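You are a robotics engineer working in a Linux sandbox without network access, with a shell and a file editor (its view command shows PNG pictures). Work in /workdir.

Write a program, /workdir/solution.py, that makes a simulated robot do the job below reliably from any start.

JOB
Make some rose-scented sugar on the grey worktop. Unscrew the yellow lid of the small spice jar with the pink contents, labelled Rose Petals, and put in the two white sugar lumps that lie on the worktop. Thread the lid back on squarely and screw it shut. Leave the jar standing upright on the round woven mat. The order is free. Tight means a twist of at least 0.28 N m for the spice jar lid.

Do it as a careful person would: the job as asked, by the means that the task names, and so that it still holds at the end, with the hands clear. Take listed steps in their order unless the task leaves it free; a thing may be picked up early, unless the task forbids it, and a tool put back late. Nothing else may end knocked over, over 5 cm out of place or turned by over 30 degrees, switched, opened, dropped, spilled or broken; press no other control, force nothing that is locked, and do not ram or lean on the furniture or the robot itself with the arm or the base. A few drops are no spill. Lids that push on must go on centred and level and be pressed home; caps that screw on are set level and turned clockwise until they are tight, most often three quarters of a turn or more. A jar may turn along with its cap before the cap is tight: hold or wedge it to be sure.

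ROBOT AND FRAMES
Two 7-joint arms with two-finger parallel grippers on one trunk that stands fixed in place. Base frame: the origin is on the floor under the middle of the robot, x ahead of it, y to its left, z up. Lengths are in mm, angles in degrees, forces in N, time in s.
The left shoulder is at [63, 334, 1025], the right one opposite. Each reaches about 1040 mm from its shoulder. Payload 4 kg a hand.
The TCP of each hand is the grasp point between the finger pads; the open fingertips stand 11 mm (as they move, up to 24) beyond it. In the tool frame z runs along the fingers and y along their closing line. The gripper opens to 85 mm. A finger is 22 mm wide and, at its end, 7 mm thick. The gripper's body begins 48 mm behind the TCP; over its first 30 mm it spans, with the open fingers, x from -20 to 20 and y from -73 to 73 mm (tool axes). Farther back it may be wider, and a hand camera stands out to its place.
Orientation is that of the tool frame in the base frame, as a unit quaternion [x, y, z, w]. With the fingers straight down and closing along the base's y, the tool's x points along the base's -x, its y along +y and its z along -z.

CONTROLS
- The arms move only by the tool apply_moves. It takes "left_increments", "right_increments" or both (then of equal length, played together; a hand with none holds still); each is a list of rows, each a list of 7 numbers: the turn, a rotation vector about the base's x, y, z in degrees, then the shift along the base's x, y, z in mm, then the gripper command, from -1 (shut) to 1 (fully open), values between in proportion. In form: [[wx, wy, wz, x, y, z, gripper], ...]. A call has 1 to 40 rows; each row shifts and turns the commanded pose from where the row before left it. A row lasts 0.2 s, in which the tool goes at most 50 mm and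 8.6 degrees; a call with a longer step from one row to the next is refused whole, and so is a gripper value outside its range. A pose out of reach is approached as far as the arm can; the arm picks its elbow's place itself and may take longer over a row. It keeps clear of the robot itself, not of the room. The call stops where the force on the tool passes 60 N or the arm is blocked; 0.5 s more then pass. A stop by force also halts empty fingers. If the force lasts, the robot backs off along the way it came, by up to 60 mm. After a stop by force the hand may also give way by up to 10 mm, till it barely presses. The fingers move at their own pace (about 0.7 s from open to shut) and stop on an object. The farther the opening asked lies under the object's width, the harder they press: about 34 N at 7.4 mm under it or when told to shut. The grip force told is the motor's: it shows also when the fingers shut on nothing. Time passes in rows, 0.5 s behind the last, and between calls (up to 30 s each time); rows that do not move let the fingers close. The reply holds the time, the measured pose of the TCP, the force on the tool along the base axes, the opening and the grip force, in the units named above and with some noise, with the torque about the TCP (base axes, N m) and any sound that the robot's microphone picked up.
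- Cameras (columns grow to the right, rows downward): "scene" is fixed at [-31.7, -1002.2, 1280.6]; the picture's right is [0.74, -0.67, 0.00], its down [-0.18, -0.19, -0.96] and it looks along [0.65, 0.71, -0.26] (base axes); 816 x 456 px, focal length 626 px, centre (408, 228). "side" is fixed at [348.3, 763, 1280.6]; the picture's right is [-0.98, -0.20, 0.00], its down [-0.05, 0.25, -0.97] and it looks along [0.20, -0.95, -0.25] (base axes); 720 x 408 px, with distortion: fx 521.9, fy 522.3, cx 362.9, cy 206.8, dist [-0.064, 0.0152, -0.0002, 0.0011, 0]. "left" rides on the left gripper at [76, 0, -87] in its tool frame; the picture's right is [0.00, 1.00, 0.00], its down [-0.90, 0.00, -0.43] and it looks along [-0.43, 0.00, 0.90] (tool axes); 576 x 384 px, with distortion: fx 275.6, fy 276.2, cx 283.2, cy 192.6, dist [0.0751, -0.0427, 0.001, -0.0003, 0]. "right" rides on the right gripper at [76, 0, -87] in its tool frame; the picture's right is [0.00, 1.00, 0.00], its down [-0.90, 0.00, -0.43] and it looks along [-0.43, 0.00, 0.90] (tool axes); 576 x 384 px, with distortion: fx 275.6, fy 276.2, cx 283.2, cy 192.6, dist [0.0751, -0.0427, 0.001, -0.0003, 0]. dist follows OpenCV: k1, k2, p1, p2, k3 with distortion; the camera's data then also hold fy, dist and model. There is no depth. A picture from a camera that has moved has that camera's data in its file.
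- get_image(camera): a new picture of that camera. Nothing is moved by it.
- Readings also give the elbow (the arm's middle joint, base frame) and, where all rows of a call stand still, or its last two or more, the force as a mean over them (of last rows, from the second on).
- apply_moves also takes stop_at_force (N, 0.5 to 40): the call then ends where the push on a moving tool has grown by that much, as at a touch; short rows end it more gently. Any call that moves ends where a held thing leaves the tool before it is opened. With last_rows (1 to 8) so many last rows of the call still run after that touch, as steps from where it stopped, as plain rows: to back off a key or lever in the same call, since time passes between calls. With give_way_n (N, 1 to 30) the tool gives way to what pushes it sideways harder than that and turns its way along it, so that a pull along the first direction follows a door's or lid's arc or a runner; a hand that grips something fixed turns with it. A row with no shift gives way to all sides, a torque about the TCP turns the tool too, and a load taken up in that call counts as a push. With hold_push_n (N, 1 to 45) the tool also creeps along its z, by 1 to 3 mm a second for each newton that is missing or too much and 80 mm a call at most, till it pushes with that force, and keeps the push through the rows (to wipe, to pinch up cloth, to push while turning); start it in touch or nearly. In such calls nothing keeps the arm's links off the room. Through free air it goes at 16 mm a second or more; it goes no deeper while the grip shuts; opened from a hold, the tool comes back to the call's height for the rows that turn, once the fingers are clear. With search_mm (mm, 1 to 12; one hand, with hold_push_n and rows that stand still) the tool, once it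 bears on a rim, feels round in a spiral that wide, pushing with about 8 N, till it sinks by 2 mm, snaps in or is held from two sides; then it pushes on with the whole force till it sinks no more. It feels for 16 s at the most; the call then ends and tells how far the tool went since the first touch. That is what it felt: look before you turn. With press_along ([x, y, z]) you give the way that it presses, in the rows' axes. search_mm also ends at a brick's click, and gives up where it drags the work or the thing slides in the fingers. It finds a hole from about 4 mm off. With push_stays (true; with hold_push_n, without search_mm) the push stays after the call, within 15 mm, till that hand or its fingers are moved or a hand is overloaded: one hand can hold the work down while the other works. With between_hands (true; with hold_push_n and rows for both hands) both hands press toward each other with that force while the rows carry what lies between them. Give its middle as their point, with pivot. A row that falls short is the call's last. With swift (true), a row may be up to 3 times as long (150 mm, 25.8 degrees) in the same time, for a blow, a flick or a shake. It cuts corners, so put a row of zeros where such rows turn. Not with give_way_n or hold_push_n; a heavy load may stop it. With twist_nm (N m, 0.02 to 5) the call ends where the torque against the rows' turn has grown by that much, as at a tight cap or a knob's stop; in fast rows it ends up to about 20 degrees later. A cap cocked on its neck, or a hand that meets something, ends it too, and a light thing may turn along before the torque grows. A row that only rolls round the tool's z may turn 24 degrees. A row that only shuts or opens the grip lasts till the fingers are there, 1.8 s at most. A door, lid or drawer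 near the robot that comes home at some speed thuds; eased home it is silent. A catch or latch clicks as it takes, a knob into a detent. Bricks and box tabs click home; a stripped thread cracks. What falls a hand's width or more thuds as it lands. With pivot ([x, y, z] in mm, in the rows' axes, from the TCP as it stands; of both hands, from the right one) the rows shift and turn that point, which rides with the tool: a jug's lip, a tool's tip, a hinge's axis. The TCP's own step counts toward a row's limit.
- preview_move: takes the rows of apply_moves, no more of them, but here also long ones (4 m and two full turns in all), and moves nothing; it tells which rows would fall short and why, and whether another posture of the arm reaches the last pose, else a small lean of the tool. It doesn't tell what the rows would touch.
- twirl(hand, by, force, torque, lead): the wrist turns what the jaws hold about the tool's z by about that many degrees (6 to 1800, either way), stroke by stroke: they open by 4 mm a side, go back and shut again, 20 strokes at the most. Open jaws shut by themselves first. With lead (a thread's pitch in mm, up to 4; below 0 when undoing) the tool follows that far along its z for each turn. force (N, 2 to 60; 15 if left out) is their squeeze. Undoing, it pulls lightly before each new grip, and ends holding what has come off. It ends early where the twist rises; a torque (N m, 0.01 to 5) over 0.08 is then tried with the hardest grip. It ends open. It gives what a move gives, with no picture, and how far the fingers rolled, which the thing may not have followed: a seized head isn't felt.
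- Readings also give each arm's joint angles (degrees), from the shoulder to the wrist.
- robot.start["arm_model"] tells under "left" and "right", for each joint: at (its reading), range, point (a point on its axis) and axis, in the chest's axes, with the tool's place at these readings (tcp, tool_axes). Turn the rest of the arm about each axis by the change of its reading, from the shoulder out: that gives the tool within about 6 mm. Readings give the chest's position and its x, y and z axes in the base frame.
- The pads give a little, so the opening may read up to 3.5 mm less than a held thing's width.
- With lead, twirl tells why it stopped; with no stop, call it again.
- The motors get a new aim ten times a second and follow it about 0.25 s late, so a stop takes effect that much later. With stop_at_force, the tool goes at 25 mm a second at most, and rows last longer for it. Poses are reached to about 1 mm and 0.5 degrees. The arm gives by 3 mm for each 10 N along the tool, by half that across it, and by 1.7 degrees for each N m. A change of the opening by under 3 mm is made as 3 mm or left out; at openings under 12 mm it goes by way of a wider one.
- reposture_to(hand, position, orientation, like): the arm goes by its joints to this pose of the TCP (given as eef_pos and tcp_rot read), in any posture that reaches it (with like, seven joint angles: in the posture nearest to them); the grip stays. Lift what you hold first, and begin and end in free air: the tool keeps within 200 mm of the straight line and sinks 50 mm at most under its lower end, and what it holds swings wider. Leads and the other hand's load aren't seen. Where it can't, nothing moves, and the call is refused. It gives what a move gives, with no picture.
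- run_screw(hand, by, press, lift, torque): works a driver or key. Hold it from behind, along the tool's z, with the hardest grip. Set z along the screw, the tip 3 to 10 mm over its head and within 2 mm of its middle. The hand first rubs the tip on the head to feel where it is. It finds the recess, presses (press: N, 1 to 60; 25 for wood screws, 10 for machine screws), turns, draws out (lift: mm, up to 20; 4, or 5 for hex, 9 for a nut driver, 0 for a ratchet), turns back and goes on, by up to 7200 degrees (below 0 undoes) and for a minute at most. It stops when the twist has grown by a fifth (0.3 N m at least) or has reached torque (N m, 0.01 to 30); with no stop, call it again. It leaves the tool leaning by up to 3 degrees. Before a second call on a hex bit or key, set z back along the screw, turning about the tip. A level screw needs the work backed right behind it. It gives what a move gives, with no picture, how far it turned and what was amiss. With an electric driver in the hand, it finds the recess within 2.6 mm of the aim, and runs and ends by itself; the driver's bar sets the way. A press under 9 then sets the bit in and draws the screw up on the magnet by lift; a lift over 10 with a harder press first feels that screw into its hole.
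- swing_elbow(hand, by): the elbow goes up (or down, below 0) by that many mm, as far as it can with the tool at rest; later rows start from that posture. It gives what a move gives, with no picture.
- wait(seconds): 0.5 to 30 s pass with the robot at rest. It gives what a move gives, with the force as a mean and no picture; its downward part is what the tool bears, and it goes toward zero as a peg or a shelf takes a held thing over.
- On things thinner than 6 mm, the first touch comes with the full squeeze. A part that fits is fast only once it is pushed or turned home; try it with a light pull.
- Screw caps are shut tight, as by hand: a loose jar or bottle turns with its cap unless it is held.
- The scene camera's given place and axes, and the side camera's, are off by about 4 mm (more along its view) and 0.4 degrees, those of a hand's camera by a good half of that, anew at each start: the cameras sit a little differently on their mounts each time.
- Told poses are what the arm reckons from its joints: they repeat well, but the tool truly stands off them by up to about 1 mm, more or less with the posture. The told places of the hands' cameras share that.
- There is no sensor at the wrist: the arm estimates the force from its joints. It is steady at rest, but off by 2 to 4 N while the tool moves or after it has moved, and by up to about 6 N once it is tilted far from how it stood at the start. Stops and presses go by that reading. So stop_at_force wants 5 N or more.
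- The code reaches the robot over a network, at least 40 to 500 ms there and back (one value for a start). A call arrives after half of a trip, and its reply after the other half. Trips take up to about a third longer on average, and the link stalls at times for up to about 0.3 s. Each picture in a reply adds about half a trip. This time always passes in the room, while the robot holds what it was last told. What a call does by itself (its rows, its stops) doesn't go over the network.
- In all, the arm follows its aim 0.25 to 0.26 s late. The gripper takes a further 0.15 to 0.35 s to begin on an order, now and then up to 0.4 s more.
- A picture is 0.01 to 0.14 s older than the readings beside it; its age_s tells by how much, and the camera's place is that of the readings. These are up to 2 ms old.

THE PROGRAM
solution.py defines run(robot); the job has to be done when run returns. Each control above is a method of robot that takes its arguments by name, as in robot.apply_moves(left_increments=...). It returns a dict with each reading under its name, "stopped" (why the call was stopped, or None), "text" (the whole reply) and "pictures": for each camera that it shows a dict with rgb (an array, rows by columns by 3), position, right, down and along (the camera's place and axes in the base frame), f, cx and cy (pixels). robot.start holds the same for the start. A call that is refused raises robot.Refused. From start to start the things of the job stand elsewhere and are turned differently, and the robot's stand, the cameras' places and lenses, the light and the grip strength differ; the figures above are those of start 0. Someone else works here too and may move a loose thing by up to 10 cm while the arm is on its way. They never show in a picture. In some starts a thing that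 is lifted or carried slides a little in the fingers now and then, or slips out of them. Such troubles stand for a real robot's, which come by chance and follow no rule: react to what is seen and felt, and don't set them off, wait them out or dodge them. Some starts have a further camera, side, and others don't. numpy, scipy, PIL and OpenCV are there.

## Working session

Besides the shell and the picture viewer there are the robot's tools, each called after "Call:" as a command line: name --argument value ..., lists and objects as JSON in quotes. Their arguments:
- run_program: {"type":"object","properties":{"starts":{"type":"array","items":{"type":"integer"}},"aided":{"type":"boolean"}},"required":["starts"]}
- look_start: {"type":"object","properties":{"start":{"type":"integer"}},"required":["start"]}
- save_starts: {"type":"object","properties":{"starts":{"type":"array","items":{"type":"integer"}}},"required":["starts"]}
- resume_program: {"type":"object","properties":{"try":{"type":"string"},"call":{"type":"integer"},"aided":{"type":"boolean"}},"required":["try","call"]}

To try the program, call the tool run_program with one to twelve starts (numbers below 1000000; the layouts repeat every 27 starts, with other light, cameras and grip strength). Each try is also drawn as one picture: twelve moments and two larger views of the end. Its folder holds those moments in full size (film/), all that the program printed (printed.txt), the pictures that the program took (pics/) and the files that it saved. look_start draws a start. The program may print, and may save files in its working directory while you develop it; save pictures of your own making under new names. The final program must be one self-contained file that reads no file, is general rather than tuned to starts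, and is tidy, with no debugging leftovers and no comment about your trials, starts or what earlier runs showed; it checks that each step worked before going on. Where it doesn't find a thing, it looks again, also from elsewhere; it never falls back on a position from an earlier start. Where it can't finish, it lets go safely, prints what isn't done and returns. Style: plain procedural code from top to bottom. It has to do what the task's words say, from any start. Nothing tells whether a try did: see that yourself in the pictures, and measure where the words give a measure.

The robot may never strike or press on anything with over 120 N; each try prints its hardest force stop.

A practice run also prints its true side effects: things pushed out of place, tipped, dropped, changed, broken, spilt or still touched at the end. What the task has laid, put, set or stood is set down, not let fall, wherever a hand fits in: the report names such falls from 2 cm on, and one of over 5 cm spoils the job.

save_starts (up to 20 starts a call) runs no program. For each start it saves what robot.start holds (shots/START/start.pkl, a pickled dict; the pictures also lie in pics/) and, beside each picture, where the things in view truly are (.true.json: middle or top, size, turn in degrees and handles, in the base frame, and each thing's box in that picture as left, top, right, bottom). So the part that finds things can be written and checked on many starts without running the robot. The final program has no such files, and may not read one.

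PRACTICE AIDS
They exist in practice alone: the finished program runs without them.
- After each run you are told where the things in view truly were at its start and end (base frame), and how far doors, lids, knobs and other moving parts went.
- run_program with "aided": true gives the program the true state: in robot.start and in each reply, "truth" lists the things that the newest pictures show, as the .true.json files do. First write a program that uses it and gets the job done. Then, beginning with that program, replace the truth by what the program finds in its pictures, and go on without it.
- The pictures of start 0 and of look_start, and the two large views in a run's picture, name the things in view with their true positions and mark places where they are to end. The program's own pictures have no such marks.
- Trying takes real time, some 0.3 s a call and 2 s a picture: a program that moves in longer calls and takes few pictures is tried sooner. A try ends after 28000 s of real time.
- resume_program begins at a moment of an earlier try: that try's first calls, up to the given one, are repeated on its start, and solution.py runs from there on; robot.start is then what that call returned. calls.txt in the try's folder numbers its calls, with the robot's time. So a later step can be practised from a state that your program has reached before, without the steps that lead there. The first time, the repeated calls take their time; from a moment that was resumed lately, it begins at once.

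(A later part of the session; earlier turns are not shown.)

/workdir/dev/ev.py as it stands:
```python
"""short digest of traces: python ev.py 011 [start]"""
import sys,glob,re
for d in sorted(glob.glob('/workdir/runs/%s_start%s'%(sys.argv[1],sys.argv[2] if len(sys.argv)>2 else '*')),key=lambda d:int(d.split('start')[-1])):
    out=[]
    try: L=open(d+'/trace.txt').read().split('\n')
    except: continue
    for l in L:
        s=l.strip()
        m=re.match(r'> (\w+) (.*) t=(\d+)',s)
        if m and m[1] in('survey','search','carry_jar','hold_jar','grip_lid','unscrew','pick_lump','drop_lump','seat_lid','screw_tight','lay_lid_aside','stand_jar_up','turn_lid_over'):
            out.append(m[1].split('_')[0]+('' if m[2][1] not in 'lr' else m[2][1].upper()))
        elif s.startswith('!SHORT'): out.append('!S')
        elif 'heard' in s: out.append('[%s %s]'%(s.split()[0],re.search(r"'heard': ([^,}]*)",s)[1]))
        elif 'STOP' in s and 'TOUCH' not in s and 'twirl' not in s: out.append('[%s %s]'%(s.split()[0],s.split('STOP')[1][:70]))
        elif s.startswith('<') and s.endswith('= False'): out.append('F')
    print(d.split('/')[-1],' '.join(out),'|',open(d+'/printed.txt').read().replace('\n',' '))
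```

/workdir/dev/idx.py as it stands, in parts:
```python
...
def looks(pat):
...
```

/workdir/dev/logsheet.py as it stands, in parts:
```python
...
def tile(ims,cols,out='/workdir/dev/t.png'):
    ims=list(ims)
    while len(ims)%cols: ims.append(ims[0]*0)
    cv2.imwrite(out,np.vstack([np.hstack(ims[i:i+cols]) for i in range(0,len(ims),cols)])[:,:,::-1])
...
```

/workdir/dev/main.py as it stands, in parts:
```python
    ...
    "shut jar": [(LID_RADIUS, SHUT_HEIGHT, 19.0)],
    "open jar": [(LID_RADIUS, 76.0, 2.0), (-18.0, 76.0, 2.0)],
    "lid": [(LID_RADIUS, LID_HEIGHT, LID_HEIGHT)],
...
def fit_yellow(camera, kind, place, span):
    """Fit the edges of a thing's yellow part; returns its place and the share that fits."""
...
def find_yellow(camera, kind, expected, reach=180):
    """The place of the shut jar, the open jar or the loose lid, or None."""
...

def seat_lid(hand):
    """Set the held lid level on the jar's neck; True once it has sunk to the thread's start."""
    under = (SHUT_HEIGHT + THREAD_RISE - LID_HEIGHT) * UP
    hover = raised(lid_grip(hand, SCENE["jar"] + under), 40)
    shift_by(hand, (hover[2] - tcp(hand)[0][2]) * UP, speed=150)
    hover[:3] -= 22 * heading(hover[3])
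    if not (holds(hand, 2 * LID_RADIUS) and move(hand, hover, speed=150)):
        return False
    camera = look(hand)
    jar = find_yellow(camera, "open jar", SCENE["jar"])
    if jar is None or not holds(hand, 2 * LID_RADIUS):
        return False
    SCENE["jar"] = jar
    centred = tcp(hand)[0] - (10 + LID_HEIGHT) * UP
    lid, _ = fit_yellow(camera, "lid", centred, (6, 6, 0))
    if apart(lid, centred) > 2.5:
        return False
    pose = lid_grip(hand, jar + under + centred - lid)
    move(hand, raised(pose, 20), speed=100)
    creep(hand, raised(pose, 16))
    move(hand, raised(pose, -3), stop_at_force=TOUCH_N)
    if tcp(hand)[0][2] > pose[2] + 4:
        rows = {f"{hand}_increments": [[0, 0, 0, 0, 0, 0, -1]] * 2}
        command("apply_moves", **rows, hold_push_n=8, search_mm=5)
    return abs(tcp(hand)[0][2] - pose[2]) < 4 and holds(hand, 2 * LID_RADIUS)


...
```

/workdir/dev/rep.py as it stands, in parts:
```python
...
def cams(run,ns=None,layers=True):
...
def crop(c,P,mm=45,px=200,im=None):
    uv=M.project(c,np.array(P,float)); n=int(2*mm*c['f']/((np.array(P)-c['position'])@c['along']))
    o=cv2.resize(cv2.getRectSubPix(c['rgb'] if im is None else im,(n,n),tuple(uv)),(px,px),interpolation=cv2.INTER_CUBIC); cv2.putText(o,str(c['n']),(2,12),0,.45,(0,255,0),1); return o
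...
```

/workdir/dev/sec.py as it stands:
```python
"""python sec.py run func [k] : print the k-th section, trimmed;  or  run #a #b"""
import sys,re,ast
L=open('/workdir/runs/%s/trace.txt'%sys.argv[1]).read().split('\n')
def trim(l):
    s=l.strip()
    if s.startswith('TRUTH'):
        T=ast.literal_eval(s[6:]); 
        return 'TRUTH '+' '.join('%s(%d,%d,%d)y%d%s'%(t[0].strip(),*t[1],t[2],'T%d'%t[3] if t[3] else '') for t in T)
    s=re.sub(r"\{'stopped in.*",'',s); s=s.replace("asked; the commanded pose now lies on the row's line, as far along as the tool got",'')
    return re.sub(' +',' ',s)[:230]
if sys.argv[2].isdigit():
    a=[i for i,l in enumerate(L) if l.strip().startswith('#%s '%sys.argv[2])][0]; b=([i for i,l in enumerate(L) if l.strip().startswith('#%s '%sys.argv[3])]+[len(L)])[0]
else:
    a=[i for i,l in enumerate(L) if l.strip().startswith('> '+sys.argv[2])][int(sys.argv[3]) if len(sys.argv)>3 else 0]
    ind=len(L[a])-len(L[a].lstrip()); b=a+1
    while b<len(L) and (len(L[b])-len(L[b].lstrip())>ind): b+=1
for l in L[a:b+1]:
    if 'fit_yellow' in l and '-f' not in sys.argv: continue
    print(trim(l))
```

Call:
run_program --starts '[90,91,104,82,83,84,86,87,92,93,95,96]' --aided true

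```text
start 90: the program ran to its end; ended at 379 s after 152 calls; force stops 0; side effects: none; picture: runs/012_start90/film.png
truly, at the start (base frame, mm): spice jar middle [941.0, -538.0, 935.0], turned 162.0 degrees; woven table mat middle [627.0, 29.0, 894.0], turned 13.0 degrees; sugar lump middle [575.0, -134.0, 897.0], turned -118.0 degrees; sugar lump middle [620.0, 225.0, 897.0], turned 176.0 degrees
truly, at the end (base frame, mm): spice jar middle [602.0, 51.0, 943.0], turned -149.0 degrees; woven table mat middle [628.0, 30.0, 894.0], turned 13.0 degrees; sugar lump middle [602.0, 50.0, 909.0], turned -107.0 degrees; sugar lump middle [601.0, 51.0, 924.0], turned 157.0 degrees; hanging mug middle [887.0, 509.0, 1317.0], turned -90.0 degrees; spice jar lid middle [890.0, -395.0, 976.0], turned -81.0 degrees; coffee grinder speed dial middle [839.0, -740.0, 986.0], turned to 0.0 degrees (shut 0.0, open 120.0); spice jar middle [890.0, -395.0, 935.0], turned -81.0 degrees; cutlery drawer middle [628.0, -443.0, 708.0], slid to 0.0 (shut 0.0, open 368.0); coffee grinder middle [910.0, -740.0, 1045.0], turned -90.0 degrees
truly, parts that move: extractor switch turns from -8 (shut) to 8 (open) degrees: -8 at the start, -8 to -8 on the way, -8 at the end; dishwasher power button slides from 0 (shut) to 2 (open) mm: -0 at the start, -0 to -0 on the way, -0 at the end; dishwasher program dial turns from 0 (shut) to 240 (open) degrees: 0 at the start, 0 to 0 on the way, 0 at the end; dishwasher start button slides from 0 (shut) to 2 (open) mm: -0 at the start, -0 to -0 on the way, -0 at the end; coffee grinder speed dial turns from 0 (shut) to 120 (open) degrees: 0 at the start, 0 to 0 on the way, 0 at the end; cutlery drawer slides from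 0 (shut) to 368 (open) mm: 0 at the start, 0 to 0 on the way, 0 at the end
The job is done.
t=378

start 91: the program ran to its end; ended at 348 s after 178 calls; force stops 0; side effects: none; picture: runs/012_start91/film.png
truly, at the start (base frame, mm): spice jar middle [919.0, 184.0, 935.0], turned 134.0 degrees; woven table mat middle [593.0, 480.0, 894.0], turned -45.0 degrees; sugar lump middle [644.0, 292.0, 897.0], turned -27.0 degrees; sugar lump middle [413.0, 423.0, 897.0], turned -66.0 degrees; dishwasher start button middle [429.0, 302.0, 766.0], slid to -0.0 (shut 0.0, open 2.0); dishwasher program dial middle [225.0, 493.0, 772.0], turned to 0.0 degrees (shut 0.0, open 240.0)
truly, at the end (base frame, mm): spice jar middle [573.0, 456.0, 943.0], turned 162.0 degrees; woven table mat middle [594.0, 482.0, 894.0], turned -45.0 degrees; sugar lump middle [566.0, 460.0, 924.0], turned 10.0 degrees; sugar lump middle [571.0, 457.0, 909.0], turned -77.0 degrees; spice jar lid middle [573.0, 456.0, 984.0], turned 77.0 degrees; tissue box middle [756.0, 614.0, 926.0], turned -40.0 degrees
truly, parts that move: dishwasher start button slides from 0 (shut) to 2 (open) mm: -0 at the start, -0 to -0 on the way, -0 at the end; dishwasher program dial turns from 0 (shut) to 240 (open) degrees: 0 at the start, 0 to 0 on the way, 0 at the end; extractor switch turns from -8 (shut) to 8 (open) degrees: -8 at the start, -8 to -8 on the way, -8 at the end; coffee grinder speed dial turns from 0 (shut) to 120 (open) degrees: 0 at the start, 0 to 0 on the way, 0 at the end; cutlery drawer slides from 0 (shut) to 368 (open) mm: 0 at the start, 0 to 0 on the way, 0 at the end; air fryer temperature dial turns from 0 (shut) to 270 (open) degrees: 0 at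 the start, 0 to 0 on the way, 0 at the end; air fryer basket slides from 0 (shut) to 195 (open) mm: 0 at the start, 0 to 0 on the way, 0 at the end; dishwasher power button slides from 0 (shut) to 2 (open) mm: -0 at the start, -0 to -0 on the way, -0 at the end
The job is done.
t=348

start 104: the program ran to its end; ended at 379 s after 148 calls; force stops 0; side effects: none; picture: runs/012_start104/film.png
truly, at the start (base frame, mm): spice jar middle [958.0, -261.0, 935.0], turned 116.0 degrees; woven table mat middle [644.0, 117.0, 894.0], turned 151.0 degrees; sugar lump middle [759.0, -142.0, 897.0], turned 153.0 degrees; sugar lump middle [455.0, -130.0, 897.0], turned 102.0 degrees; dishwasher start button middle [417.0, -190.0, 766.0], slid to -0.0 (shut 0.0, open 2.0); dishwasher program dial middle [408.0, 90.0, 772.0], turned to 0.0 degrees (shut 0.0, open 240.0)
truly, at the end (base frame, mm): spice jar middle [610.0, 128.0, 943.0], turned 146.0 degrees; woven table mat middle [645.0, 118.0, 894.0], turned 151.0 degrees; sugar lump middle [610.0, 128.0, 909.0], turned 136.0 degrees; sugar lump middle [609.0, 128.0, 924.0], turned 153.0 degrees; spice jar lid middle [890.0, -449.0, 976.0], turned -81.0 degrees; coffee grinder speed dial middle [839.0, -740.0, 986.0], turned to 0.0 degrees (shut 0.0, open 120.0); spice jar middle [890.0, -449.0, 935.0], turned -81.0 degrees; spice jar lid middle [610.0, 128.0, 984.0], turned 58.0 degrees; spice jar lid middle [880.0, -299.0, 976.0], turned -69.0 degrees; coffee grinder middle [910.0, -740.0, 1045.0], turned -90.0 degrees
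truly, parts that move: dishwasher start button slides from 0 (shut) to 2 (open) mm: -0 at the start, -0 to -0 on the way, -0 at the end; dishwasher program dial turns from 0 (shut) to 240 (open) degrees: 0 at the start, 0 to 0 on the way, 0 at the end; extractor switch turns from -8 (shut) to 8 (open) degrees: -8 at the start, -8 to -8 on the way, -8 at the end; coffee grinder speed dial turns from 0 (shut) to 120 (open) degrees: 0 at the start, 0 to 0 on the way, 0 at the end
The job is done.
t=379

start 82: the program ran to its end; ended at 315 s after 147 calls; force stops 0; side effects: none; picture: runs/012_start82/film.png
truly, at the start (base frame, mm): spice jar middle [782.0, -518.0, 935.0], turned -53.0 degrees; woven table mat middle [607.0, 84.0, 894.0], turned 96.0 degrees; sugar lump middle [643.0, -304.0, 897.0], turned 109.0 degrees; sugar lump middle [549.0, -123.0, 897.0], turned 89.0 degrees; dishwasher program dial middle [458.0, 140.0, 772.0], turned to 0.0 degrees (shut 0.0, open 240.0); dishwasher power button middle [467.0, 200.0, 766.0], slid to -0.0 (shut 0.0, open 2.0); dishwasher start button middle [467.0, -140.0, 766.0], slid to -0.0 (shut 0.0, open 2.0)
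truly, at the end (base frame, mm): spice jar middle [580.0, 99.0, 943.0], turned -6.0 degrees; woven table mat middle [608.0, 85.0, 894.0], turned 96.0 degrees; sugar lump middle [580.0, 99.0, 909.0], turned 125.0 degrees; sugar lump middle [579.0, 99.0, 924.0], turned 61.0 degrees; coffee grinder speed dial middle [889.0, -690.0, 986.0], turned to 0.0 degrees (shut 0.0, open 120.0); spice jar lid middle [940.0, -471.0, 976.0], turned -81.0 degrees; hanging mug middle [937.0, 559.0, 1317.0], turned -90.0 degrees; spice jar lid middle [580.0, 99.0, 984.0], turned -95.0 degrees
truly, parts that move: dishwasher program dial turns from 0 (shut) to 240 (open) degrees: 0 at the start, 0 to 0 on the way, 0 at the end; dishwasher power button slides from 0 (shut) to 2 (open) mm: -0 at the start, -0 to -0 on the way, -0 at the end; dishwasher start button slides from 0 (shut) to 2 (open) mm: -0 at the start, -0 to -0 on the way, -0 at the end; coffee grinder speed dial turns from 0 (shut) to 120 (open) degrees: 0 at the start, 0 to 0 on the way, 0 at the end; extractor switch turns from -8 (shut) to 8 (open) degrees: -8 at the start, -8 to -8 on the way, -8 at the end; cutlery drawer slides from 0 (shut) to 368 (open) mm: 0 at the start, 0 to 0 on the way, 0 at the end; air fryer temperature dial turns from 0 (shut) to 270 (open) degrees: 0 at the start, 0 to 0 on the way, 0 at the end; air fryer basket slides from 0 (shut) to 195 (open) mm: 0 at the start, 0 to 0 on the way, 0 at the end
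The job is done.
t=315

start 83: the program ran to its end; ended at 330 s after 161 calls; force stops 0; side effects: none; picture: runs/012_start83/film.png
truly, at the start (base frame, mm): spice jar middle [829.0, -362.0, 935.0], turned -161.0 degrees; woven table mat middle [592.0, -160.0, 894.0], turned -111.0 degrees; sugar lump middle [826.0, -261.0, 897.0], turned 174.0 degrees; sugar lump middle [648.0, 202.0, 897.0], turned 8.0 degrees; dishwasher program dial middle [408.0, 90.0, 772.0], turned to 0.0 degrees (shut 0.0, open 240.0); dishwasher power button middle [417.0, 150.0, 766.0], slid to -0.0 (shut 0.0, open 2.0); dishwasher start button middle [417.0, -190.0, 766.0], slid to -0.0 (shut 0.0, open 2.0)
truly, at the end (base frame, mm): spice jar middle [593.0, -158.0, 943.0], turned -147.0 degrees; woven table mat middle [592.0, -160.0, 894.0], turned -111.0 degrees; sugar lump middle [591.0, -154.0, 909.0], turned -168.0 degrees; sugar lump middle [594.0, -154.0, 924.0], turned -44.0 degrees; spice jar lid middle [593.0, -158.0, 984.0], turned 123.0 degrees; hanging mug middle [887.0, 509.0, 1317.0], turned -90.0 degrees; hanging mug middle [887.0, 649.0, 1317.0], turned -90.0 degrees; spice jar lid middle [943.0, -430.0, 976.0], turned -69.0 degrees; coffee grinder middle [910.0, -740.0, 1045.0], turned -90.0 degrees; spice jar lid middle [953.0, -580.0, 976.0], turned -81.0 degrees
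truly, parts that move: dishwasher program dial turns from 0 (shut) to 240 (open) degrees: 0 at the start, 0 to 0 on the way, 0 at the end; dishwasher power button slides from 0 (shut) to 2 (open) mm: -0 at the start, -0 to -0 on the way, -0 at the end; dishwasher start button slides from 0 (shut) to 2 (open) mm: -0 at the start, -0 to -0 on the way, -0 at the end; extractor switch turns from -8 (shut) to 8 (open) degrees: -8 at the start, -8 to -8 on the way, -8 at the end; coffee grinder speed dial turns from 0 (shut) to 120 (open) degrees: 0 at the start, 0 to 0 on the way, 0 at the end
The job is done.
t=330

start 84: the program ran to its end; ended at 324 s after 150 calls; force stops 0; side effects: none; picture: runs/012_start84/film.png
truly, at the start (base frame, mm): spice jar middle [913.0, -533.0, 935.0], turned -36.0 degrees; woven table mat middle [601.0, 32.0, 894.0], turned 20.0 degrees; sugar lump middle [682.0, -345.0, 897.0], turned -143.0 degrees; sugar lump middle [711.0, 224.0, 897.0], turned -12.0 degrees; dishwasher program dial middle [408.0, 90.0, 772.0], turned to 0.0 degrees (shut 0.0, open 240.0); dishwasher power button middle [417.0, 150.0, 766.0], slid to -0.0 (shut 0.0, open 2.0)
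truly, at the end (base frame, mm): spice jar middle [570.0, 51.0, 943.0], turned 19.0 degrees; woven table mat middle [602.0, 33.0, 894.0], turned 20.0 degrees; sugar lump middle [570.0, 47.0, 909.0], turned -149.0 degrees; sugar lump middle [575.0, 43.0, 924.0], turned -32.0 degrees; hanging mug middle [887.0, 509.0, 1317.0], turned -90.0 degrees; spice jar lid middle [890.0, -383.0, 976.0], turned -81.0 degrees; hanging mug middle [887.0, 649.0, 1317.0], turned -90.0 degrees; coffee grinder speed dial middle [839.0, -740.0, 986.0], turned to 0.0 degrees (shut 0.0, open 120.0); spice jar middle [890.0, -383.0, 935.0], turned -81.0 degrees; cutlery drawer middle [628.0, -443.0, 708.0], slid to 0.0 (shut 0.0, open 368.0)
truly, parts that move: dishwasher program dial turns from 0 (shut) to 240 (open) degrees: 0 at the start, 0 to 0 on the way, 0 at the end; dishwasher power button slides from 0 (shut) to 2 (open) mm: -0 at the start, -0 to -0 on the way, -0 at the end; extractor switch turns from -8 (shut) to 8 (open) degrees: -8 at the start, -8 to -8 on the way, -8 at the end; dishwasher start button slides from 0 (shut) to 2 (open) mm: -0 at the start, -0 to -0 on the way, -0 at the end; coffee grinder speed dial turns from 0 (shut) to 120 (open) degrees: 0 at the start, 0 to 0 on the way, 0 at the end; cutlery drawer slides from 0 (shut) to 368 (open) mm: 0 at the start, 0 to 0 on the way, 0 at the end
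The job is done.
t=324

start 86: the program ran to its end; ended at 355 s after 176 calls; force stops 0; side effects: spice tipped; picture: runs/012_start86/film.png
truly, at the start (base frame, mm): spice jar middle [709.0, -457.0, 935.0], turned -29.0 degrees; woven table mat middle [731.0, -18.0, 894.0], turned 117.0 degrees; sugar lump middle [448.0, -374.0, 897.0], turned -13.0 degrees; sugar lump middle [470.0, 125.0, 897.0], turned 63.0 degrees; dishwasher program dial middle [408.0, 90.0, 772.0], turned to 0.0 degrees (shut 0.0, open 240.0); dishwasher start button middle [417.0, -190.0, 766.0], slid to -0.0 (shut 0.0, open 2.0); dishwasher power button middle [417.0, 150.0, 766.0], slid to -0.0 (shut 0.0, open 2.0)
truly, at the end (base frame, mm): spice jar middle [646.0, 8.0, 922.0], turned 55.0 degrees; woven table mat middle [731.0, -18.0, 894.0], turned 117.0 degrees; sugar lump middle [661.0, -1.0, 912.0], turned 55.0 degrees; sugar lump middle [674.0, -10.0, 911.0], turned 55.0 degrees; hanging mug middle [887.0, 509.0, 1317.0], turned -90.0 degrees; hanging mug middle [887.0, 649.0, 1317.0], turned -90.0 degrees; cutlery drawer middle [628.0, -443.0, 708.0], slid to 0.0 (shut 0.0, open 368.0)
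truly, parts that move: dishwasher program dial turns from 0 (shut) to 240 (open) degrees: 0 at the start, 0 to 0 on the way, 0 at the end; dishwasher start button slides from 0 (shut) to 2 (open) mm: -0 at the start, -0 to -0 on the way, -0 at the end; dishwasher power button slides from 0 (shut) to 2 (open) mm: -0 at the start, -0 to -0 on the way, -0 at the end; extractor switch turns from -8 (shut) to 8 (open) degrees: -8 at the start, -8 to -8 on the way, -8 at the end; cutlery drawer slides from 0 (shut) to 368 (open) mm: 0 at the start, 0 to 0 on the way, 0 at the end; coffee grinder speed dial turns from 0 (shut) to 120 (open) degrees: 0 at the start, 0 to 0 on the way, 0 at the end
Stopped: the shut jar is nowhere to be seen.
Not done: leave the jar on the mat.
t=354

start 87: the program ran to its end; ended at 334 s after 147 calls; force stops 0; side effects: none; picture: runs/012_start87/film.png
truly, at the start (base frame, mm): spice jar middle [680.0, -383.0, 935.0], turned 67.0 degrees; woven table mat middle [619.0, -180.0, 894.0], turned -90.0 degrees; sugar lump middle [465.0, -221.0, 897.0], turned 122.0 degrees; sugar lump middle [567.0, 46.0, 897.0], turned -113.0 degrees; spice jar lid middle [680.0, -383.0, 976.0], turned 67.0 degrees; dishwasher program dial middle [408.0, 90.0, 772.0], turned to 0.0 degrees (shut 0.0, open 240.0); dishwasher power button middle [417.0, 150.0, 766.0], slid to -0.0 (shut 0.0, open 2.0); dishwasher start button middle [417.0, -190.0, 766.0], slid to -0.0 (shut 0.0, open 2.0)
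truly, at the end (base frame, mm): spice jar middle [611.0, -180.0, 943.0], turned 92.0 degrees; woven table mat middle [619.0, -180.0, 894.0], turned -90.0 degrees; sugar lump middle [611.0, -180.0, 909.0], turned 108.0 degrees; sugar lump middle [614.0, -183.0, 924.0], turned -172.0 degrees; spice jar lid middle [809.0, -430.0, 976.0], turned -69.0 degrees; spice jar lid middle [819.0, -580.0, 976.0], turned -81.0 degrees; spice jar middle [809.0, -430.0, 935.0], turned -69.0 degrees; spice jar middle [819.0, -580.0, 935.0], turned -81.0 degrees; spice jar lid middle [611.0, -180.0, 984.0], turned -1.0 degrees; hanging mug middle [887.0, 509.0, 1317.0], turned -90.0 degrees; coffee grinder speed dial middle [839.0, -740.0, 986.0], turned to 0.0 degrees (shut 0.0, open 120.0); hanging mug middle [887.0, 649.0, 1317.0], turned -90.0 degrees; coffee grinder middle [910.0, -740.0, 1045.0], turned -90.0 degrees
truly, parts that move: dishwasher program dial turns from 0 (shut) to 240 (open) degrees: 0 at the start, 0 to 0 on the way, 0 at the end; dishwasher power button slides from 0 (shut) to 2 (open) mm: -0 at the start, -0 to -0 on the way, -0 at the end; dishwasher start button slides from 0 (shut) to 2 (open) mm: -0 at the start, -0 to -0 on the way, -0 at the end; extractor switch turns from -8 (shut) to 8 (open) degrees: -8 at the start, -8 to -8 on the way, -8 at the end; coffee grinder speed dial turns from 0 (shut) to 120 (open) degrees: 0 at the start, 0 to 0 on the way, 0 at the end
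The job is done.
t=334

start 92: the program ran to its end; ended at 366 s after 165 calls; force stops 0; side effects: none; picture: runs/012_start92/film.png
truly, at the start (base frame, mm): spice jar middle [699.0, -536.0, 935.0], turned -101.0 degrees; woven table mat middle [612.0, -162.0, 894.0], turned 92.0 degrees; sugar lump middle [432.0, -309.0, 897.0], turned -142.0 degrees; sugar lump middle [673.0, 85.0, 897.0], turned -16.0 degrees; dishwasher program dial middle [408.0, 90.0, 772.0], turned to 0.0 degrees (shut 0.0, open 240.0); dishwasher power button middle [417.0, 150.0, 766.0], slid to -0.0 (shut 0.0, open 2.0); dishwasher start button middle [417.0, -190.0, 766.0], slid to -0.0 (shut 0.0, open 2.0)
truly, at the end (base frame, mm): spice jar middle [604.0, -164.0, 943.0], turned -67.0 degrees; woven table mat middle [613.0, -166.0, 894.0], turned 92.0 degrees; sugar lump middle [598.0, -167.0, 924.0], turned -164.0 degrees; sugar lump middle [603.0, -164.0, 909.0], turned -38.0 degrees; spice jar lid middle [604.0, -164.0, 984.0], turned -153.0 degrees; hanging mug middle [887.0, 509.0, 1317.0], turned -90.0 degrees; spice jar lid middle [890.0, -521.0, 976.0], turned -81.0 degrees; spice jar lid middle [880.0, -371.0, 976.0], turned -69.0 degrees; spice jar middle [890.0, -521.0, 935.0], turned -81.0 degrees; coffee grinder speed dial middle [839.0, -740.0, 986.0], turned to 0.0 degrees (shut 0.0, open 120.0); spice jar middle [880.0, -371.0, 935.0], turned -69.0 degrees; coffee grinder middle [910.0, -740.0, 1045.0], turned -90.0 degrees
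truly, parts that move: dishwasher program dial turns from 0 (shut) to 240 (open) degrees: 0 at the start, 0 to 0 on the way, 0 at the end; dishwasher power button slides from 0 (shut) to 2 (open) mm: -0 at the start, -0 to -0 on the way, -0 at the end; dishwasher start button slides from 0 (shut) to 2 (open) mm: -0 at the start, -0 to -0 on the way, -0 at the end; extractor switch turns from -8 (shut) to 8 (open) degrees: -8 at the start, -8 to -8 on the way, -8 at the end; coffee grinder speed dial turns from 0 (shut) to 120 (open) degrees: 0 at the start, 0 to 0 on the way, 0 at the end; air fryer temperature dial turns from 0 (shut) to 270 (open) degrees: 0 at the start, 0 to 0 on the way, 0 at the end
The job is done.
t=366

start 93: the program ran to its end; ended at 336 s after 150 calls; force stops 0; side effects: none; picture: runs/012_start93/film.png
truly, at the start (base frame, mm): spice jar middle [798.0, -350.0, 935.0], turned 130.0 degrees; woven table mat middle [674.0, 113.0, 894.0], turned 174.0 degrees; sugar lump middle [573.0, -383.0, 897.0], turned 110.0 degrees; sugar lump middle [494.0, 6.0, 897.0], turned -20.0 degrees; dishwasher program dial middle [408.0, 90.0, 772.0], turned to 0.0 degrees (shut 0.0, open 240.0); dishwasher power button middle [417.0, 150.0, 766.0], slid to -0.0 (shut 0.0, open 2.0)
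truly, at the end (base frame, mm): spice jar middle [640.0, 125.0, 943.0], turned 173.0 degrees; woven table mat middle [674.0, 114.0, 894.0], turned 174.0 degrees; sugar lump middle [642.0, 123.0, 909.0], turned 140.0 degrees; sugar lump middle [642.0, 128.0, 924.0], turned -28.0 degrees; spice jar lid middle [890.0, -501.0, 976.0], turned -81.0 degrees; spice jar lid middle [880.0, -351.0, 976.0], turned -69.0 degrees; spice jar middle [890.0, -501.0, 935.0], turned -81.0 degrees; coffee grinder speed dial middle [839.0, -740.0, 986.0], turned to 0.0 degrees (shut 0.0, open 120.0); spice jar lid middle [640.0, 125.0, 984.0], turned 78.0 degrees; spice jar middle [880.0, -351.0, 935.0], turned -69.0 degrees
truly, parts that move: dishwasher program dial turns from 0 (shut) to 240 (open) degrees: 0 at the start, 0 to 0 on the way, 0 at the end; dishwasher power button slides from 0 (shut) to 2 (open) mm: -0 at the start, -0 to -0 on the way, -0 at the end; extractor switch turns from -8 (shut) to 8 (open) degrees: -8 at the start, -8 to -8 on the way, -8 at the end; coffee grinder speed dial turns from 0 (shut) to 120 (open) degrees: 0 at the start, 0 to 0 on the way, 0 at the end
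The job is done.
t=336

start 95: the program ran to its end; ended at 436 s after 174 calls; force stops 0; side effects: none; picture: runs/012_start95/film.png
truly, at the start (base frame, mm): spice jar middle [749.0, -203.0, 935.0], turned 121.0 degrees; woven table mat middle [574.0, -58.0, 894.0], turned -82.0 degrees; sugar lump middle [497.0, -239.0, 897.0], turned -146.0 degrees; sugar lump middle [687.0, 263.0, 897.0], turned -179.0 degrees; dishwasher program dial middle [458.0, 140.0, 772.0], turned to 0.0 degrees (shut 0.0, open 240.0)
truly, at the end (base frame, mm): spice jar middle [562.0, -61.0, 943.0], turned 134.0 degrees; woven table mat middle [575.0, -59.0, 894.0], turned -82.0 degrees; sugar lump middle [553.0, -64.0, 909.0], turned -154.0 degrees; sugar lump middle [572.0, -55.0, 911.0], turned 66.0 degrees; coffee grinder speed dial middle [889.0, -690.0, 986.0], turned to 0.0 degrees (shut 0.0, open 120.0); hanging mug middle [937.0, 559.0, 1317.0], turned -90.0 degrees; spice jar lid middle [940.0, -381.0, 976.0], turned -81.0 degrees
truly, parts that move: dishwasher program dial turns from 0 (shut) to 240 (open) degrees: 0 at the start, 0 to 0 on the way, 0 at the end; dishwasher power button slides from 0 (shut) to 2 (open) mm: -0 at the start, -0 to -0 on the way, -0 at the end; dishwasher start button slides from 0 (shut) to 2 (open) mm: -0 at the start, -0 to -0 on the way, -0 at the end; coffee grinder speed dial turns from 0 (shut) to 120 (open) degrees: 0 at the start, 0 to 0 on the way, 0 at the end; extractor switch turns from -8 (shut) to 8 (open) degrees: -8 at the start, -8 to -8 on the way, -8 at the end; cutlery drawer slides from 0 (shut) to 368 (open) mm: 0 at the start, 0 to 0 on the way, 0 at the end
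The job is done.
t=436

start 96: the program ran to its end; ended at 336 s after 152 calls; force stops 0; side effects: none; picture: runs/012_start96/film.png
truly, at the start (base frame, mm): spice jar middle [761.0, -677.0, 935.0], turned -43.0 degrees; woven table mat middle [656.0, -118.0, 894.0], turned -63.0 degrees; sugar lump middle [441.0, -400.0, 897.0], turned 22.0 degrees; sugar lump middle [476.0, -197.0, 897.0], turned 41.0 degrees; dishwasher program dial middle [408.0, 90.0, 772.0], turned to 0.0 degrees (shut 0.0, open 240.0); dishwasher start button middle [417.0, -190.0, 766.0], slid to -0.0 (shut 0.0, open 2.0)
truly, at the end (base frame, mm): spice jar middle [621.0, -127.0, 943.0], turned 6.0 degrees; woven table mat middle [658.0, -119.0, 894.0], turned -63.0 degrees; sugar lump middle [614.0, -123.0, 924.0], turned 25.0 degrees; sugar lump middle [619.0, -128.0, 909.0], turned 16.0 degrees; spice jar lid middle [880.0, -482.0, 976.0], turned -69.0 degrees; hanging mug middle [887.0, 509.0, 1317.0], turned -90.0 degrees; spice jar middle [880.0, -482.0, 935.0], turned -69.0 degrees; spice jar lid middle [890.0, -632.0, 976.0], turned -81.0 degrees; coffee grinder speed dial middle [839.0, -740.0, 986.0], turned to 0.0 degrees (shut 0.0, open 120.0); hanging mug middle [887.0, 649.0, 1317.0], turned -90.0 degrees; spice jar lid middle [621.0, -127.0, 984.0], turned -88.0 degrees; spice jar middle [890.0, -632.0, 935.0], turned -81.0 degrees; cutlery drawer middle [628.0, -443.0, 708.0], slid to 0.0 (shut 0.0, open 368.0); coffee grinder middle [910.0, -740.0, 1045.0], turned -90.0 degrees
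truly, parts that move: dishwasher program dial turns from 0 (shut) to 240 (open) degrees: 0 at the start, 0 to 0 on the way, 0 at the end; dishwasher start button slides from 0 (shut) to 2 (open) mm: -0 at the start, -0 to -0 on the way, -0 at the end; extractor switch turns from -8 (shut) to 8 (open) degrees: -8 at the start, -8 to -8 on the way, -8 at the end; coffee grinder speed dial turns from 0 (shut) to 120 (open) degrees: 0 at the start, 0 to 0 on the way, 0 at the end; air fryer temperature dial turns from 0 (shut) to 270 (open) degrees: 0 at the start, 0 to 0 on the way, 0 at the end; air fryer basket slides from 0 (shut) to 195 (open) mm: 0 at the start, 0 to 0 on the way, 0 at the end; cutlery drawer slides from 0 (shut) to 368 (open) mm: 0 at the start, 0 to 0 on the way, 0 at the end; dishwasher power button slides from 0 (shut) to 2 (open) mm: -0 at the start, -0 to -0 on the way, -0 at the end
The job is done.
t=336
```

```bash
cd /workdir/dev; python ev.py 012; python sec.py 012_start86 bring_jar 1 | cut -c1-200 | head -36
```

```text
012_start82 survey carryR holdR gripL unscrewL layL pick dropR pick dropL survey holdR gripL seatL screwL survey | The job is done. t=315 
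012_start83 survey carryR [#19  row 6 (right hand): the held thing left the tool; the commanded pose ] !S F carryR holdL gripR unscrewR layR pick dropR pick dropL survey holdL gripR seatR screwR survey | The job is done. t=330 
012_start84 survey carryR holdR gripL unscrewL layL pick dropR [#70 'thud'] pick dropL survey holdR gripL seatL !S [#124  row 2 (left hand): it sank and bears again, or is held from two sides] screwL survey | The job is done. t=324 
012_start86 survey carryR holdL gripR unscrewR layR pick dropR [#68 'thud'] pick dropR survey holdL gripR seatR screwR survey carryR [#154  row 9 (right hand): the held thing left the tool; the commanded pose ] F search | Stopped: the shut jar is nowhere to be seen. Not done: leave the jar on the mat. t=354 
012_start87 survey carryR holdL gripR unscrewR layR pick dropR pick dropR survey holdL gripR seatR !S [#121  row 2 (right hand): it sank and bears again, or is held from two side] screwR survey | The job is done. t=334 
012_start90 survey carryR holdR gripL unscrewL layL pick dropL [#74 'thud'] pick dropL survey holdR gripL seatL !S screwL survey | The job is done. t=378 
012_start91 survey carryL holdR gripL unscrewL layL pick dropL pick dropL survey holdR gripL seatL F layL gripL seatL screwL survey | The job is done. t=348 
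012_start92 survey carryR holdL gripR unscrewR layR pick dropL pick dropR survey holdL gripR seatR !S screwR survey | The job is done. t=366 
012_start93 survey carryR holdR gripL unscrewL layL pick dropR [#69 'thud'] pick dropL survey holdR gripL seatL !S [#124  row 2 (left hand): it sank and bears again, or is held from two sides] screwL survey | The job is done. t=336 
012_start95 survey carryR holdL gripR unscrewR layR pick dropR pick dropL survey holdL gripR seatR F layR gripR seatR !S [#148  row 2 (right hand): it sank and bears again, or is held from two side] screwR survey | The job is done. t=436 
012_start96 survey carryR holdL gripR unscrewR layR pick dropR pick dropR survey holdL gripR seatR !S screwR survey | The job is done. t=336 
012_start104 survey carryR holdR gripL unscrewL layL pick dropR pick dropL survey holdR gripL seatL !S [#122  row 2 (left hand): it sank and bears again, or is held from two sides] screwL survey | The job is done. t=379 
> bring_jar (mat_middle) t=309
#146 apply l 312.5 [ 539.3 505.5 1139.8] y20.1 t14.7 w85.1/0 F [ 0. -0.3 -0.1] Tz 0.15 q [-14 16 10 72 -4 77 3]
> home_in (right, shut jar, <lambda>, 85.00) t=312
#147 apply r 314.5 [ 515.2 -122.5 1113.4] y24.7 t35.7 w84.7/0 F [-0.8 -0.6 -1.6] Tz 0.35 q [ 12 2 -12 102 1 40 -1]
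TRUTH jar(590,-87,935)y7 mat(731,-18,894)y117 lump(589,-88,916)y24 lump(592,-88,901)y31 lid(590,-87,976)y-92
#148 look right cal [ 75. 1.4 -83.4]
< find_yellow (cam148, shut jar, [589.7 -88.3 890. ]) = [589.7 -87.2 890. ]
< home_in = [589.7 -87.2 890. ]
> home_in (right, shut jar, <lambda>, 64) t=314
#149 apply r 316.4 [ 569. -97. 1039.2] y24.5 t24.5 w64.0/0 F [0.2 2.5 0.2] Tz 0.01 q [ 16 19 -12 90 5 46 -4]
TRUTH jar(590,-87,935)y7 mat(731,-18,894)y117 lump(589,-88,916)y24 lump(592,-88,901)y31 lid(590,-87,976)y-92
#150 look right cal [ 75. 1.4 -83.4]
< find_yellow (cam150, shut jar, [589.7 -87.2 890. ]) = [590. -87.6 890. ]
< home_in = [590. -87.6 890. ]
#151 apply r 319.7 [584.3 -90.4 990.4] y24.7 t24.7 w64.0/0 F [-1.2 0.6 2. ] Tz 0.22 q [ 17 24 -10 93 7 39 -6]
#152 apply r 321.8 [584.2 -90.4 990.5] y24.7 t24.8 w42.0/37 F [-1.4 0.5 2. ] Tz 0.22 q [ 17 24 -10 93 8 39 -6]
> carry_jar (right, [590. -87.6 890. ], [730. -16. 898.], 24.49) t=322
< low_way ([590. -87.6 890. ], [730. -16. 898.]) = ([730. -16. 898.])
#153 apply r 322.8 [ 584.5 -90.4 1016.6] y24.7 t24.1 w42.0/37 F [-1.1 0.8 -2.5] Tz -0.03 q [ 17 23 -11 89 6 45 -5]
#154 apply r 325.0 [ 723.8 -18.1 1024.1] y25.2 t24.4 w10.1/2 F [-0.3 1.8 -0.8] Tz 0.04 q [22 44 -9 50 8 62 -4] STOP row 9 (right hand): the held thing left the tool; the commanded pose is now the meas
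< carry_jar = False
TRUTH jar(648,10,923)y54T90 mat(731,-18,894)y117 lump(662,1,912)y54T90 lump(675,-9,911)y54T90 lid(615,34,923)y-126T90
#155 look right cal [ 75. 1.4 -83.4]
< find_mat ((cam155)) = [738. -16. 890.]
#156 apply r 327.1 [ 723.7 -18.1 1024.2] y25.2 t24.5 w64.8/0 F [-1. 1.7 -0.3] Tz 0.09 q [22 44 -9 50 8 62 -4]
#157 apply r 328.1 [ 719. -20.1 1043.7] y25.2 t24.5 w64.8/0 F [-1.6 -0.1 -1. ] Tz 0.02 q [22 43 -9 48 8 64 -4]
> home_in (right, shut jar, <lambda>, 85.00) t=328
#158 apply r 330.0 [ 654.9 -50.8 1121.5] y25.1 t35.8 w85.1/0 F [-0.2 -0.6 0.4] Tz 0.19 q [ 18 24 -10 74 7 47 -5]
TRUTH jar(646,8,922)y55T91 mat(731,-18,894)y117 lump(661,-1,912)y55T91 lump(674,-10,911)y55T91 lid(613,32,922)y-126T91
#159 look right cal [ 75. 1.4 -83.4]
< find_yellow (cam159, shut jar, [729.4 -15.5 898. ]) = None
> search (shut jar, (right)) t=330
#160 apply r 333.1 [ 599.6 -380. 1230.2] y-7.8 t55.0 w85.1/0 F [ 0.4 -0.2 -0.7] Tz 0.27 q [ 2 -3 5 100 8 28 -10]
TRUTH jar(646,8,922)y55T91 mat(731,-18,894)y117 lump(661,-1,912)y55T91 lump(674,-10,911)y55T91 lid(957,-430,976)y-69
#161 look right cal [ 75. 1.4 -83.4]
< find_yellow (cam161, shut jar, [ 826.4 -411.9 890. ], 550) = None
```

```bash
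cd /workdir/dev; python sec.py 012_start83 16 23 | cut -c1-190; python sec.py 012_start91 seat_lid 0 -f | cut -c1-170 | tail -8;  python sec.py 012_start95 seat_lid 0 -f | cut -c1-170| tail -8
cat > tseat.py <<'E'
import sys,re; from rep import *; from idx import looks
ims=[]; R=[]
for run,n,st,T in looks(sys.argv[1]):
    if st[-1].startswith('seat_lid') and T:
        c=cams(run,[n])[n]; cen=c['tcp']-25*M.UP; lid,sh=M.fit_yellow(c,'lid',cen,(6,6,0))
        near=lambda k:min([t for t in T if t[0]==k],key=lambda t:np.linalg.norm(cen-t[1]))
        tl,tj=near(' lid'),near(' jar'); jar=M.find_yellow(c,'open jar',np.array(tj[1])-[0,0,45.])
        if jar is None: jar=cen*np.nan
        to=lambda v:(c['R'].T@(v*[1,1,0]))[:2].round(1)
        print(run,'fit',to(lid-cen),'true',to(tl[1]-cen),'dz%.1f'%(tl[1][2]-cen[2]-7.5),'tilt',tl[3],'sh%.2f'%sh,'jar err',to(jar-tj[1]),'tilt',tj[3],'net',to(jar-tj[1]-lid+tl[1]),'net0',to(jar-tj[1]-cen+tl[1]))
        R.append([*to(lid-tl[1]),*to(jar-tj[1]),*to(jar-tj[1]-lid+tl[1]),*to(jar-tj[1]-cen+tl[1])])
        o=crop(c,cen+[0,0,0]+c['R']@[10,0,0],50,200); cv2.putText(o,run[-3:],(2,195),0,.5,(255,0,0),1); ims.append(o)
print(np.nanmean(R,0),np.nanstd(R,0)); tile(ims[-16:],8)
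E
python tseat.py '01[12]*'
```

```text
#16 apply r 35.1 [ 822.9 -359.9 990.5] y-2.3 t30.1 w64.4/0 F [-0.1 2.3 1.8] Tz -0.11 q [-3 46 -2 56 2 49 -1]
#17 apply r 37.2 [ 822.8 -360. 990.5] y-2.2 t30.1 w41.6/40 F [-0.2 2.3 1.6] Tz -0.09 q [-3 46 -2 56 2 49 -1]
< work_spot () = [ 594. -156. 898.]
> carry_jar (right, [ 830.3 -360.4 890. ], [ 594. -156. 898.], 30.01) t=37
< low_way ([ 830.3 -360.4 890. ], [ 594. -156. 898.]) = ([ 594. -156. 898.])
#18 apply r 38.2 [ 823.4 -359.9 1015.7] y-2.4 t30.2 w41.6/41 F [ 0.4 2.1 -2.2] Tz -0.13 q [-3 45 -1 52 2 53 -2]
#19 apply r 40.2 [ 719.8 -272. 1020.3] y6.6 t30.0 w0.0/20 F [ 0.9 2.3 -0.6] Tz -0.05 q [ 1 30 -5 79 3 41 0] STOP row 6 (right hand): the held thing left the tool; the commanded pose is now t
!SHORT right [ 586.9 -158.3 1024. 18. 30. ] rest [-132.9 113.7 3.7] [ 0. -0. 11.4]
< carry_jar = False
TRUTH jar(772,-312,935)y-156 mat(592,-160,894)y-111 lump(826,-261,897)y174 lump(648,202,897)y8 lid(772,-312,976)y-156 lid(943,-430,976)y-69 jar(943,-430,935)y-69 lid(953,-580,976)y-81 jar(95
#20 look right cal [ 76.8 -0.3 -86.7]
< find_mat ((cam20)) = None
#21 apply r 42.3 [ 719.7 -272.1 1020.3] y6.5 t30.0 w64.4/0 F [ 1.1 2.1 -0.6] Tz -0.02 q [ 1 30 -5 79 3 41 0]
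#22 apply r 43.3 [ 713.2 -273. 1039.6] y6.5 t30.0 w64.4/0 F [-1.1 3.2 -0.1] Tz -0.21 q [ 1 28 -5 78 2 44 0]
> home_in (right, shut jar, <lambda>, 85.00) t=43
#23 apply r 45.1 [ 645.3 -278. 1113.8] y5.1 t36.1 w85.2/0 F [ 0.1 2.2 -2. ] Tz -0.07 q [ 1 14 -5 89 2 41 -1]
#133 look left cal [ 76.6 -1.3 -86.1]
< fit_yellow (cam133, open jar, [572.8 455. 898. ], (5, 5, 0)) = ([572.9 456.2 898. ], 0.98)
< fit_yellow (cam133, open jar, [606.8 441. 898. ], (5, 5, 0)) = ([606.9 439.6 898. ], 0.12)
< fit_yellow (cam133, open jar, [588.8 489. 898. ], (5, 5, 0)) = ([588.2 490.4 898. ], 0.15)
< fit_yellow (cam133, open jar, [572.8 457. 898. ], (5, 5, 0)) = ([572.9 456.2 898. ], 0.98)
< find_yellow (cam133, open jar, [572.8 457. 898. ]) = [572.9 456.2 898. ]
< fit_yellow (cam133, lid, [ 551.5 451.3 1019.3], (6, 6, 0)) = ([ 547.4 450.4 1019.3], 0.67)
< seat_lid = False
TRUTH jar(563,-60,943)y138 mat(575,-58,894)y-82 lump(554,-65,909)y-148 lump(573,-55,911)y37T90 lid(543,-71,1031)y-49 jar(930,-231,935)y-69 lid(930,-231,976)y-69
#128 look right cal [ 72.8 -0.6 -83.2]
< fit_yellow (cam128, open jar, [562.4 -60.4 898. ], (5, 5, 0)) = ([562.6 -59.7 898. ], 0.98)
< fit_yellow (cam128, open jar, [526.4 -50.4 898. ], (5, 5, 0)) = ([524.8 -55.1 898. ], 0.14)
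< fit_yellow (cam128, open jar, [562.4 -60.4 898. ], (5, 5, 0)) = ([562.6 -59.7 898. ], 0.98)
< find_yellow (cam128, open jar, [562.4 -60.4 898. ]) = [562.6 -59.7 898. ]
< fit_yellow (cam128, lid, [ 543.4 -70.2 1019.3], (6, 6, 0)) = ([ 540.2 -72.1 1019.3], 0.79)
< seat_lid = False
011_start54 fit [-0.  -0.9] true [-1.2  0.1] dz-1.0 tilt 1 sh0.83 jar err [ 0.6 -0.9] tilt 0 net [-0.6  0.2] net0 [-0.6 -0.8]
011_start58 fit [ 1.6 -0.7] true [-1.6 -0.2] dz-0.8 tilt 1 sh0.54 jar err [1.2 0.2] tilt 0 net [-1.9  0.7] net0 [-0.4  0. ]
011_start61 fit [-1.  -0.2] true [-0.  -0.9] dz2.6 tilt 0 sh0.90 jar err [ 0.4 -0.4] tilt 0 net [ 1.4 -1.1] net0 [ 0.4 -1.3]
011_start62 fit [0.4 0. ] true [-0.3  0.3] dz0.1 tilt 0 sh0.77 jar err [0.3 0.3] tilt 0 net [-0.4  0.5] net0 [-0.   0.6]
011_start64 fit [-0.2  0.2] true [-1.5  0.2] dz-0.1 tilt 1 sh0.92 jar err [ 1.1 -0.3] tilt 0 net [-0.3 -0.3] net0 [-0.4 -0.1]
011_start70 fit [ 1.7 -0.9] true [0.2 1. ] dz-0.7 tilt 0 sh0.65 jar err [-0.2 -1.1] tilt 0 net [-1.7  0.7] net0 [-0.  -0.2]
011_start71 fit [ 0.4 -0.6] true [-1.2 -0.1] dz0.1 tilt 1 sh0.81 jar err [0.9 0.1] tilt 0 net [-0.7  0.5] net0 [-0.3 -0. ]
011_start72 fit [-0.1 -0.7] true [-1.4 -0.8] dz0.2 tilt 0 sh0.75 jar err [0.4 0.6] tilt 0 net [-0.9  0.5] net0 [-1.  -0.2]
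011_start75 fit [ 0.4 -0.5] true [ 0.4 -0. ] dz0.5 tilt 0 sh0.81 jar err [-0.5 -1. ] tilt 0 net [-0.5 -0.5] net0 [-0.1 -1. ]
011_start76 fit [ 0.3 -0.6] true [-1.2  0.2] dz-0.6 tilt 0 sh0.73 jar err [ 0.3 -0.5] tilt 0 net [-1.2  0.3] net0 [-0.9 -0.3]
012_start104 fit [ 1.  -0.6] true [-1.3 -0.2] dz-1.0 tilt 0 sh0.54 jar err [-0.1 -0.6] tilt 0 net [-2.4 -0.1] net0 [-1.5 -0.7]
012_start82 fit [0. 0.] true [-0.8 -0.3] dz0.0 tilt 0 sh0.79 jar err [0.6 0.2] tilt 0 net [-0.2 -0.1] net0 [-0.2 -0.1]
012_start83 fit [-0.4 -0.3] true [-1.5  1.7] dz-0.9 tilt 0 sh0.90 jar err [ 0.9 -1.6] tilt 0 net [-0.2  0.4] net0 [-0.6  0.1]
012_start84 fit [0.4 0.6] true [-0.4  0.3] dz0.6 tilt 0 sh0.75 jar err [ 0.7 -0.6] tilt 0 net [-0.1 -0.9] net0 [ 0.3 -0.3]
012_start86 fit [-0.2 -0.2] true [-0.7 -0.3] dz1.1 tilt 0 sh0.90 jar err [0.3 0.5] tilt 0 net [-0.2  0.4] net0 [-0.4  0.1]
012_start87 fit [ 1.4 -0.9] true [-0.7  0.7] dz-0.1 tilt 0 sh0.60 jar err [-0.3 -0.9] tilt 0 net [-2.4  0.8] net0 [-1.  -0.1]
012_start90 fit [ 0.8 -0. ] true [-0.6 -0.7] dz-0.1 tilt 0 sh0.69 jar err [ 0.7 -0.1] tilt 0 net [-0.7 -0.8] net0 [ 0.1 -0.9]
012_start91 fit [-4.2 -0.1] true [-0.3 -0.8] dz4.2 tilt 0 sh0.67 jar err [-0.1 -0.2] tilt 0 net [ 3.8 -1. ] net0 [-0.4 -1. ]
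012_start91 fit [0.5 0. ] true [-0.3 -0.1] dz0.2 tilt 0 sh0.81 jar err [-0.1 -0.1] tilt 0 net [-0.9 -0.2] net0 [-0.4 -0.2]
012_start92 fit [-0.1 -0.3] true [-1.1  0.2] dz-0.6 tilt 0 sh0.81 jar err [0. 0.] tilt 0 net [-1.   0.5] net0 [-1.1  0.2]
012_start93 fit [-0.1  0.1] true [-0.1 -0.4] dz0.2 tilt 0 sh0.62 jar err [-0.5  0.1] tilt 0 net [-0.6 -0.4] net0 [-0.7 -0.3]
012_start95 fit [-3.7  0.1] true [-0.7  0.5] dz4.2 tilt 0 sh0.79 jar err [-0.2 -0.5] tilt 0 net [ 2.8 -0. ] net0 [-1.  0.]
012_start95 fit [ 0.9 -0.8] true [-0.7  0.6] dz-1.0 tilt 0 sh0.65 jar err [-0.3 -0.6] tilt 0 net [-1.8  0.9] net0 [-1.   0.1]
012_start96 fit [ 0.6 -0.4] true [-0.6  1.5] dz-0.7 tilt 0 sh0.71 jar err [ 0.2 -1.1] tilt 0 net [-1.1  0.8] net0 [-0.5  0.4]
[ 0.76 -0.43  0.26 -0.35 -0.49  0.07 -0.49 -0.25] [1.49 0.83 0.49 0.55 1.4  0.6  0.47 0.46]
```

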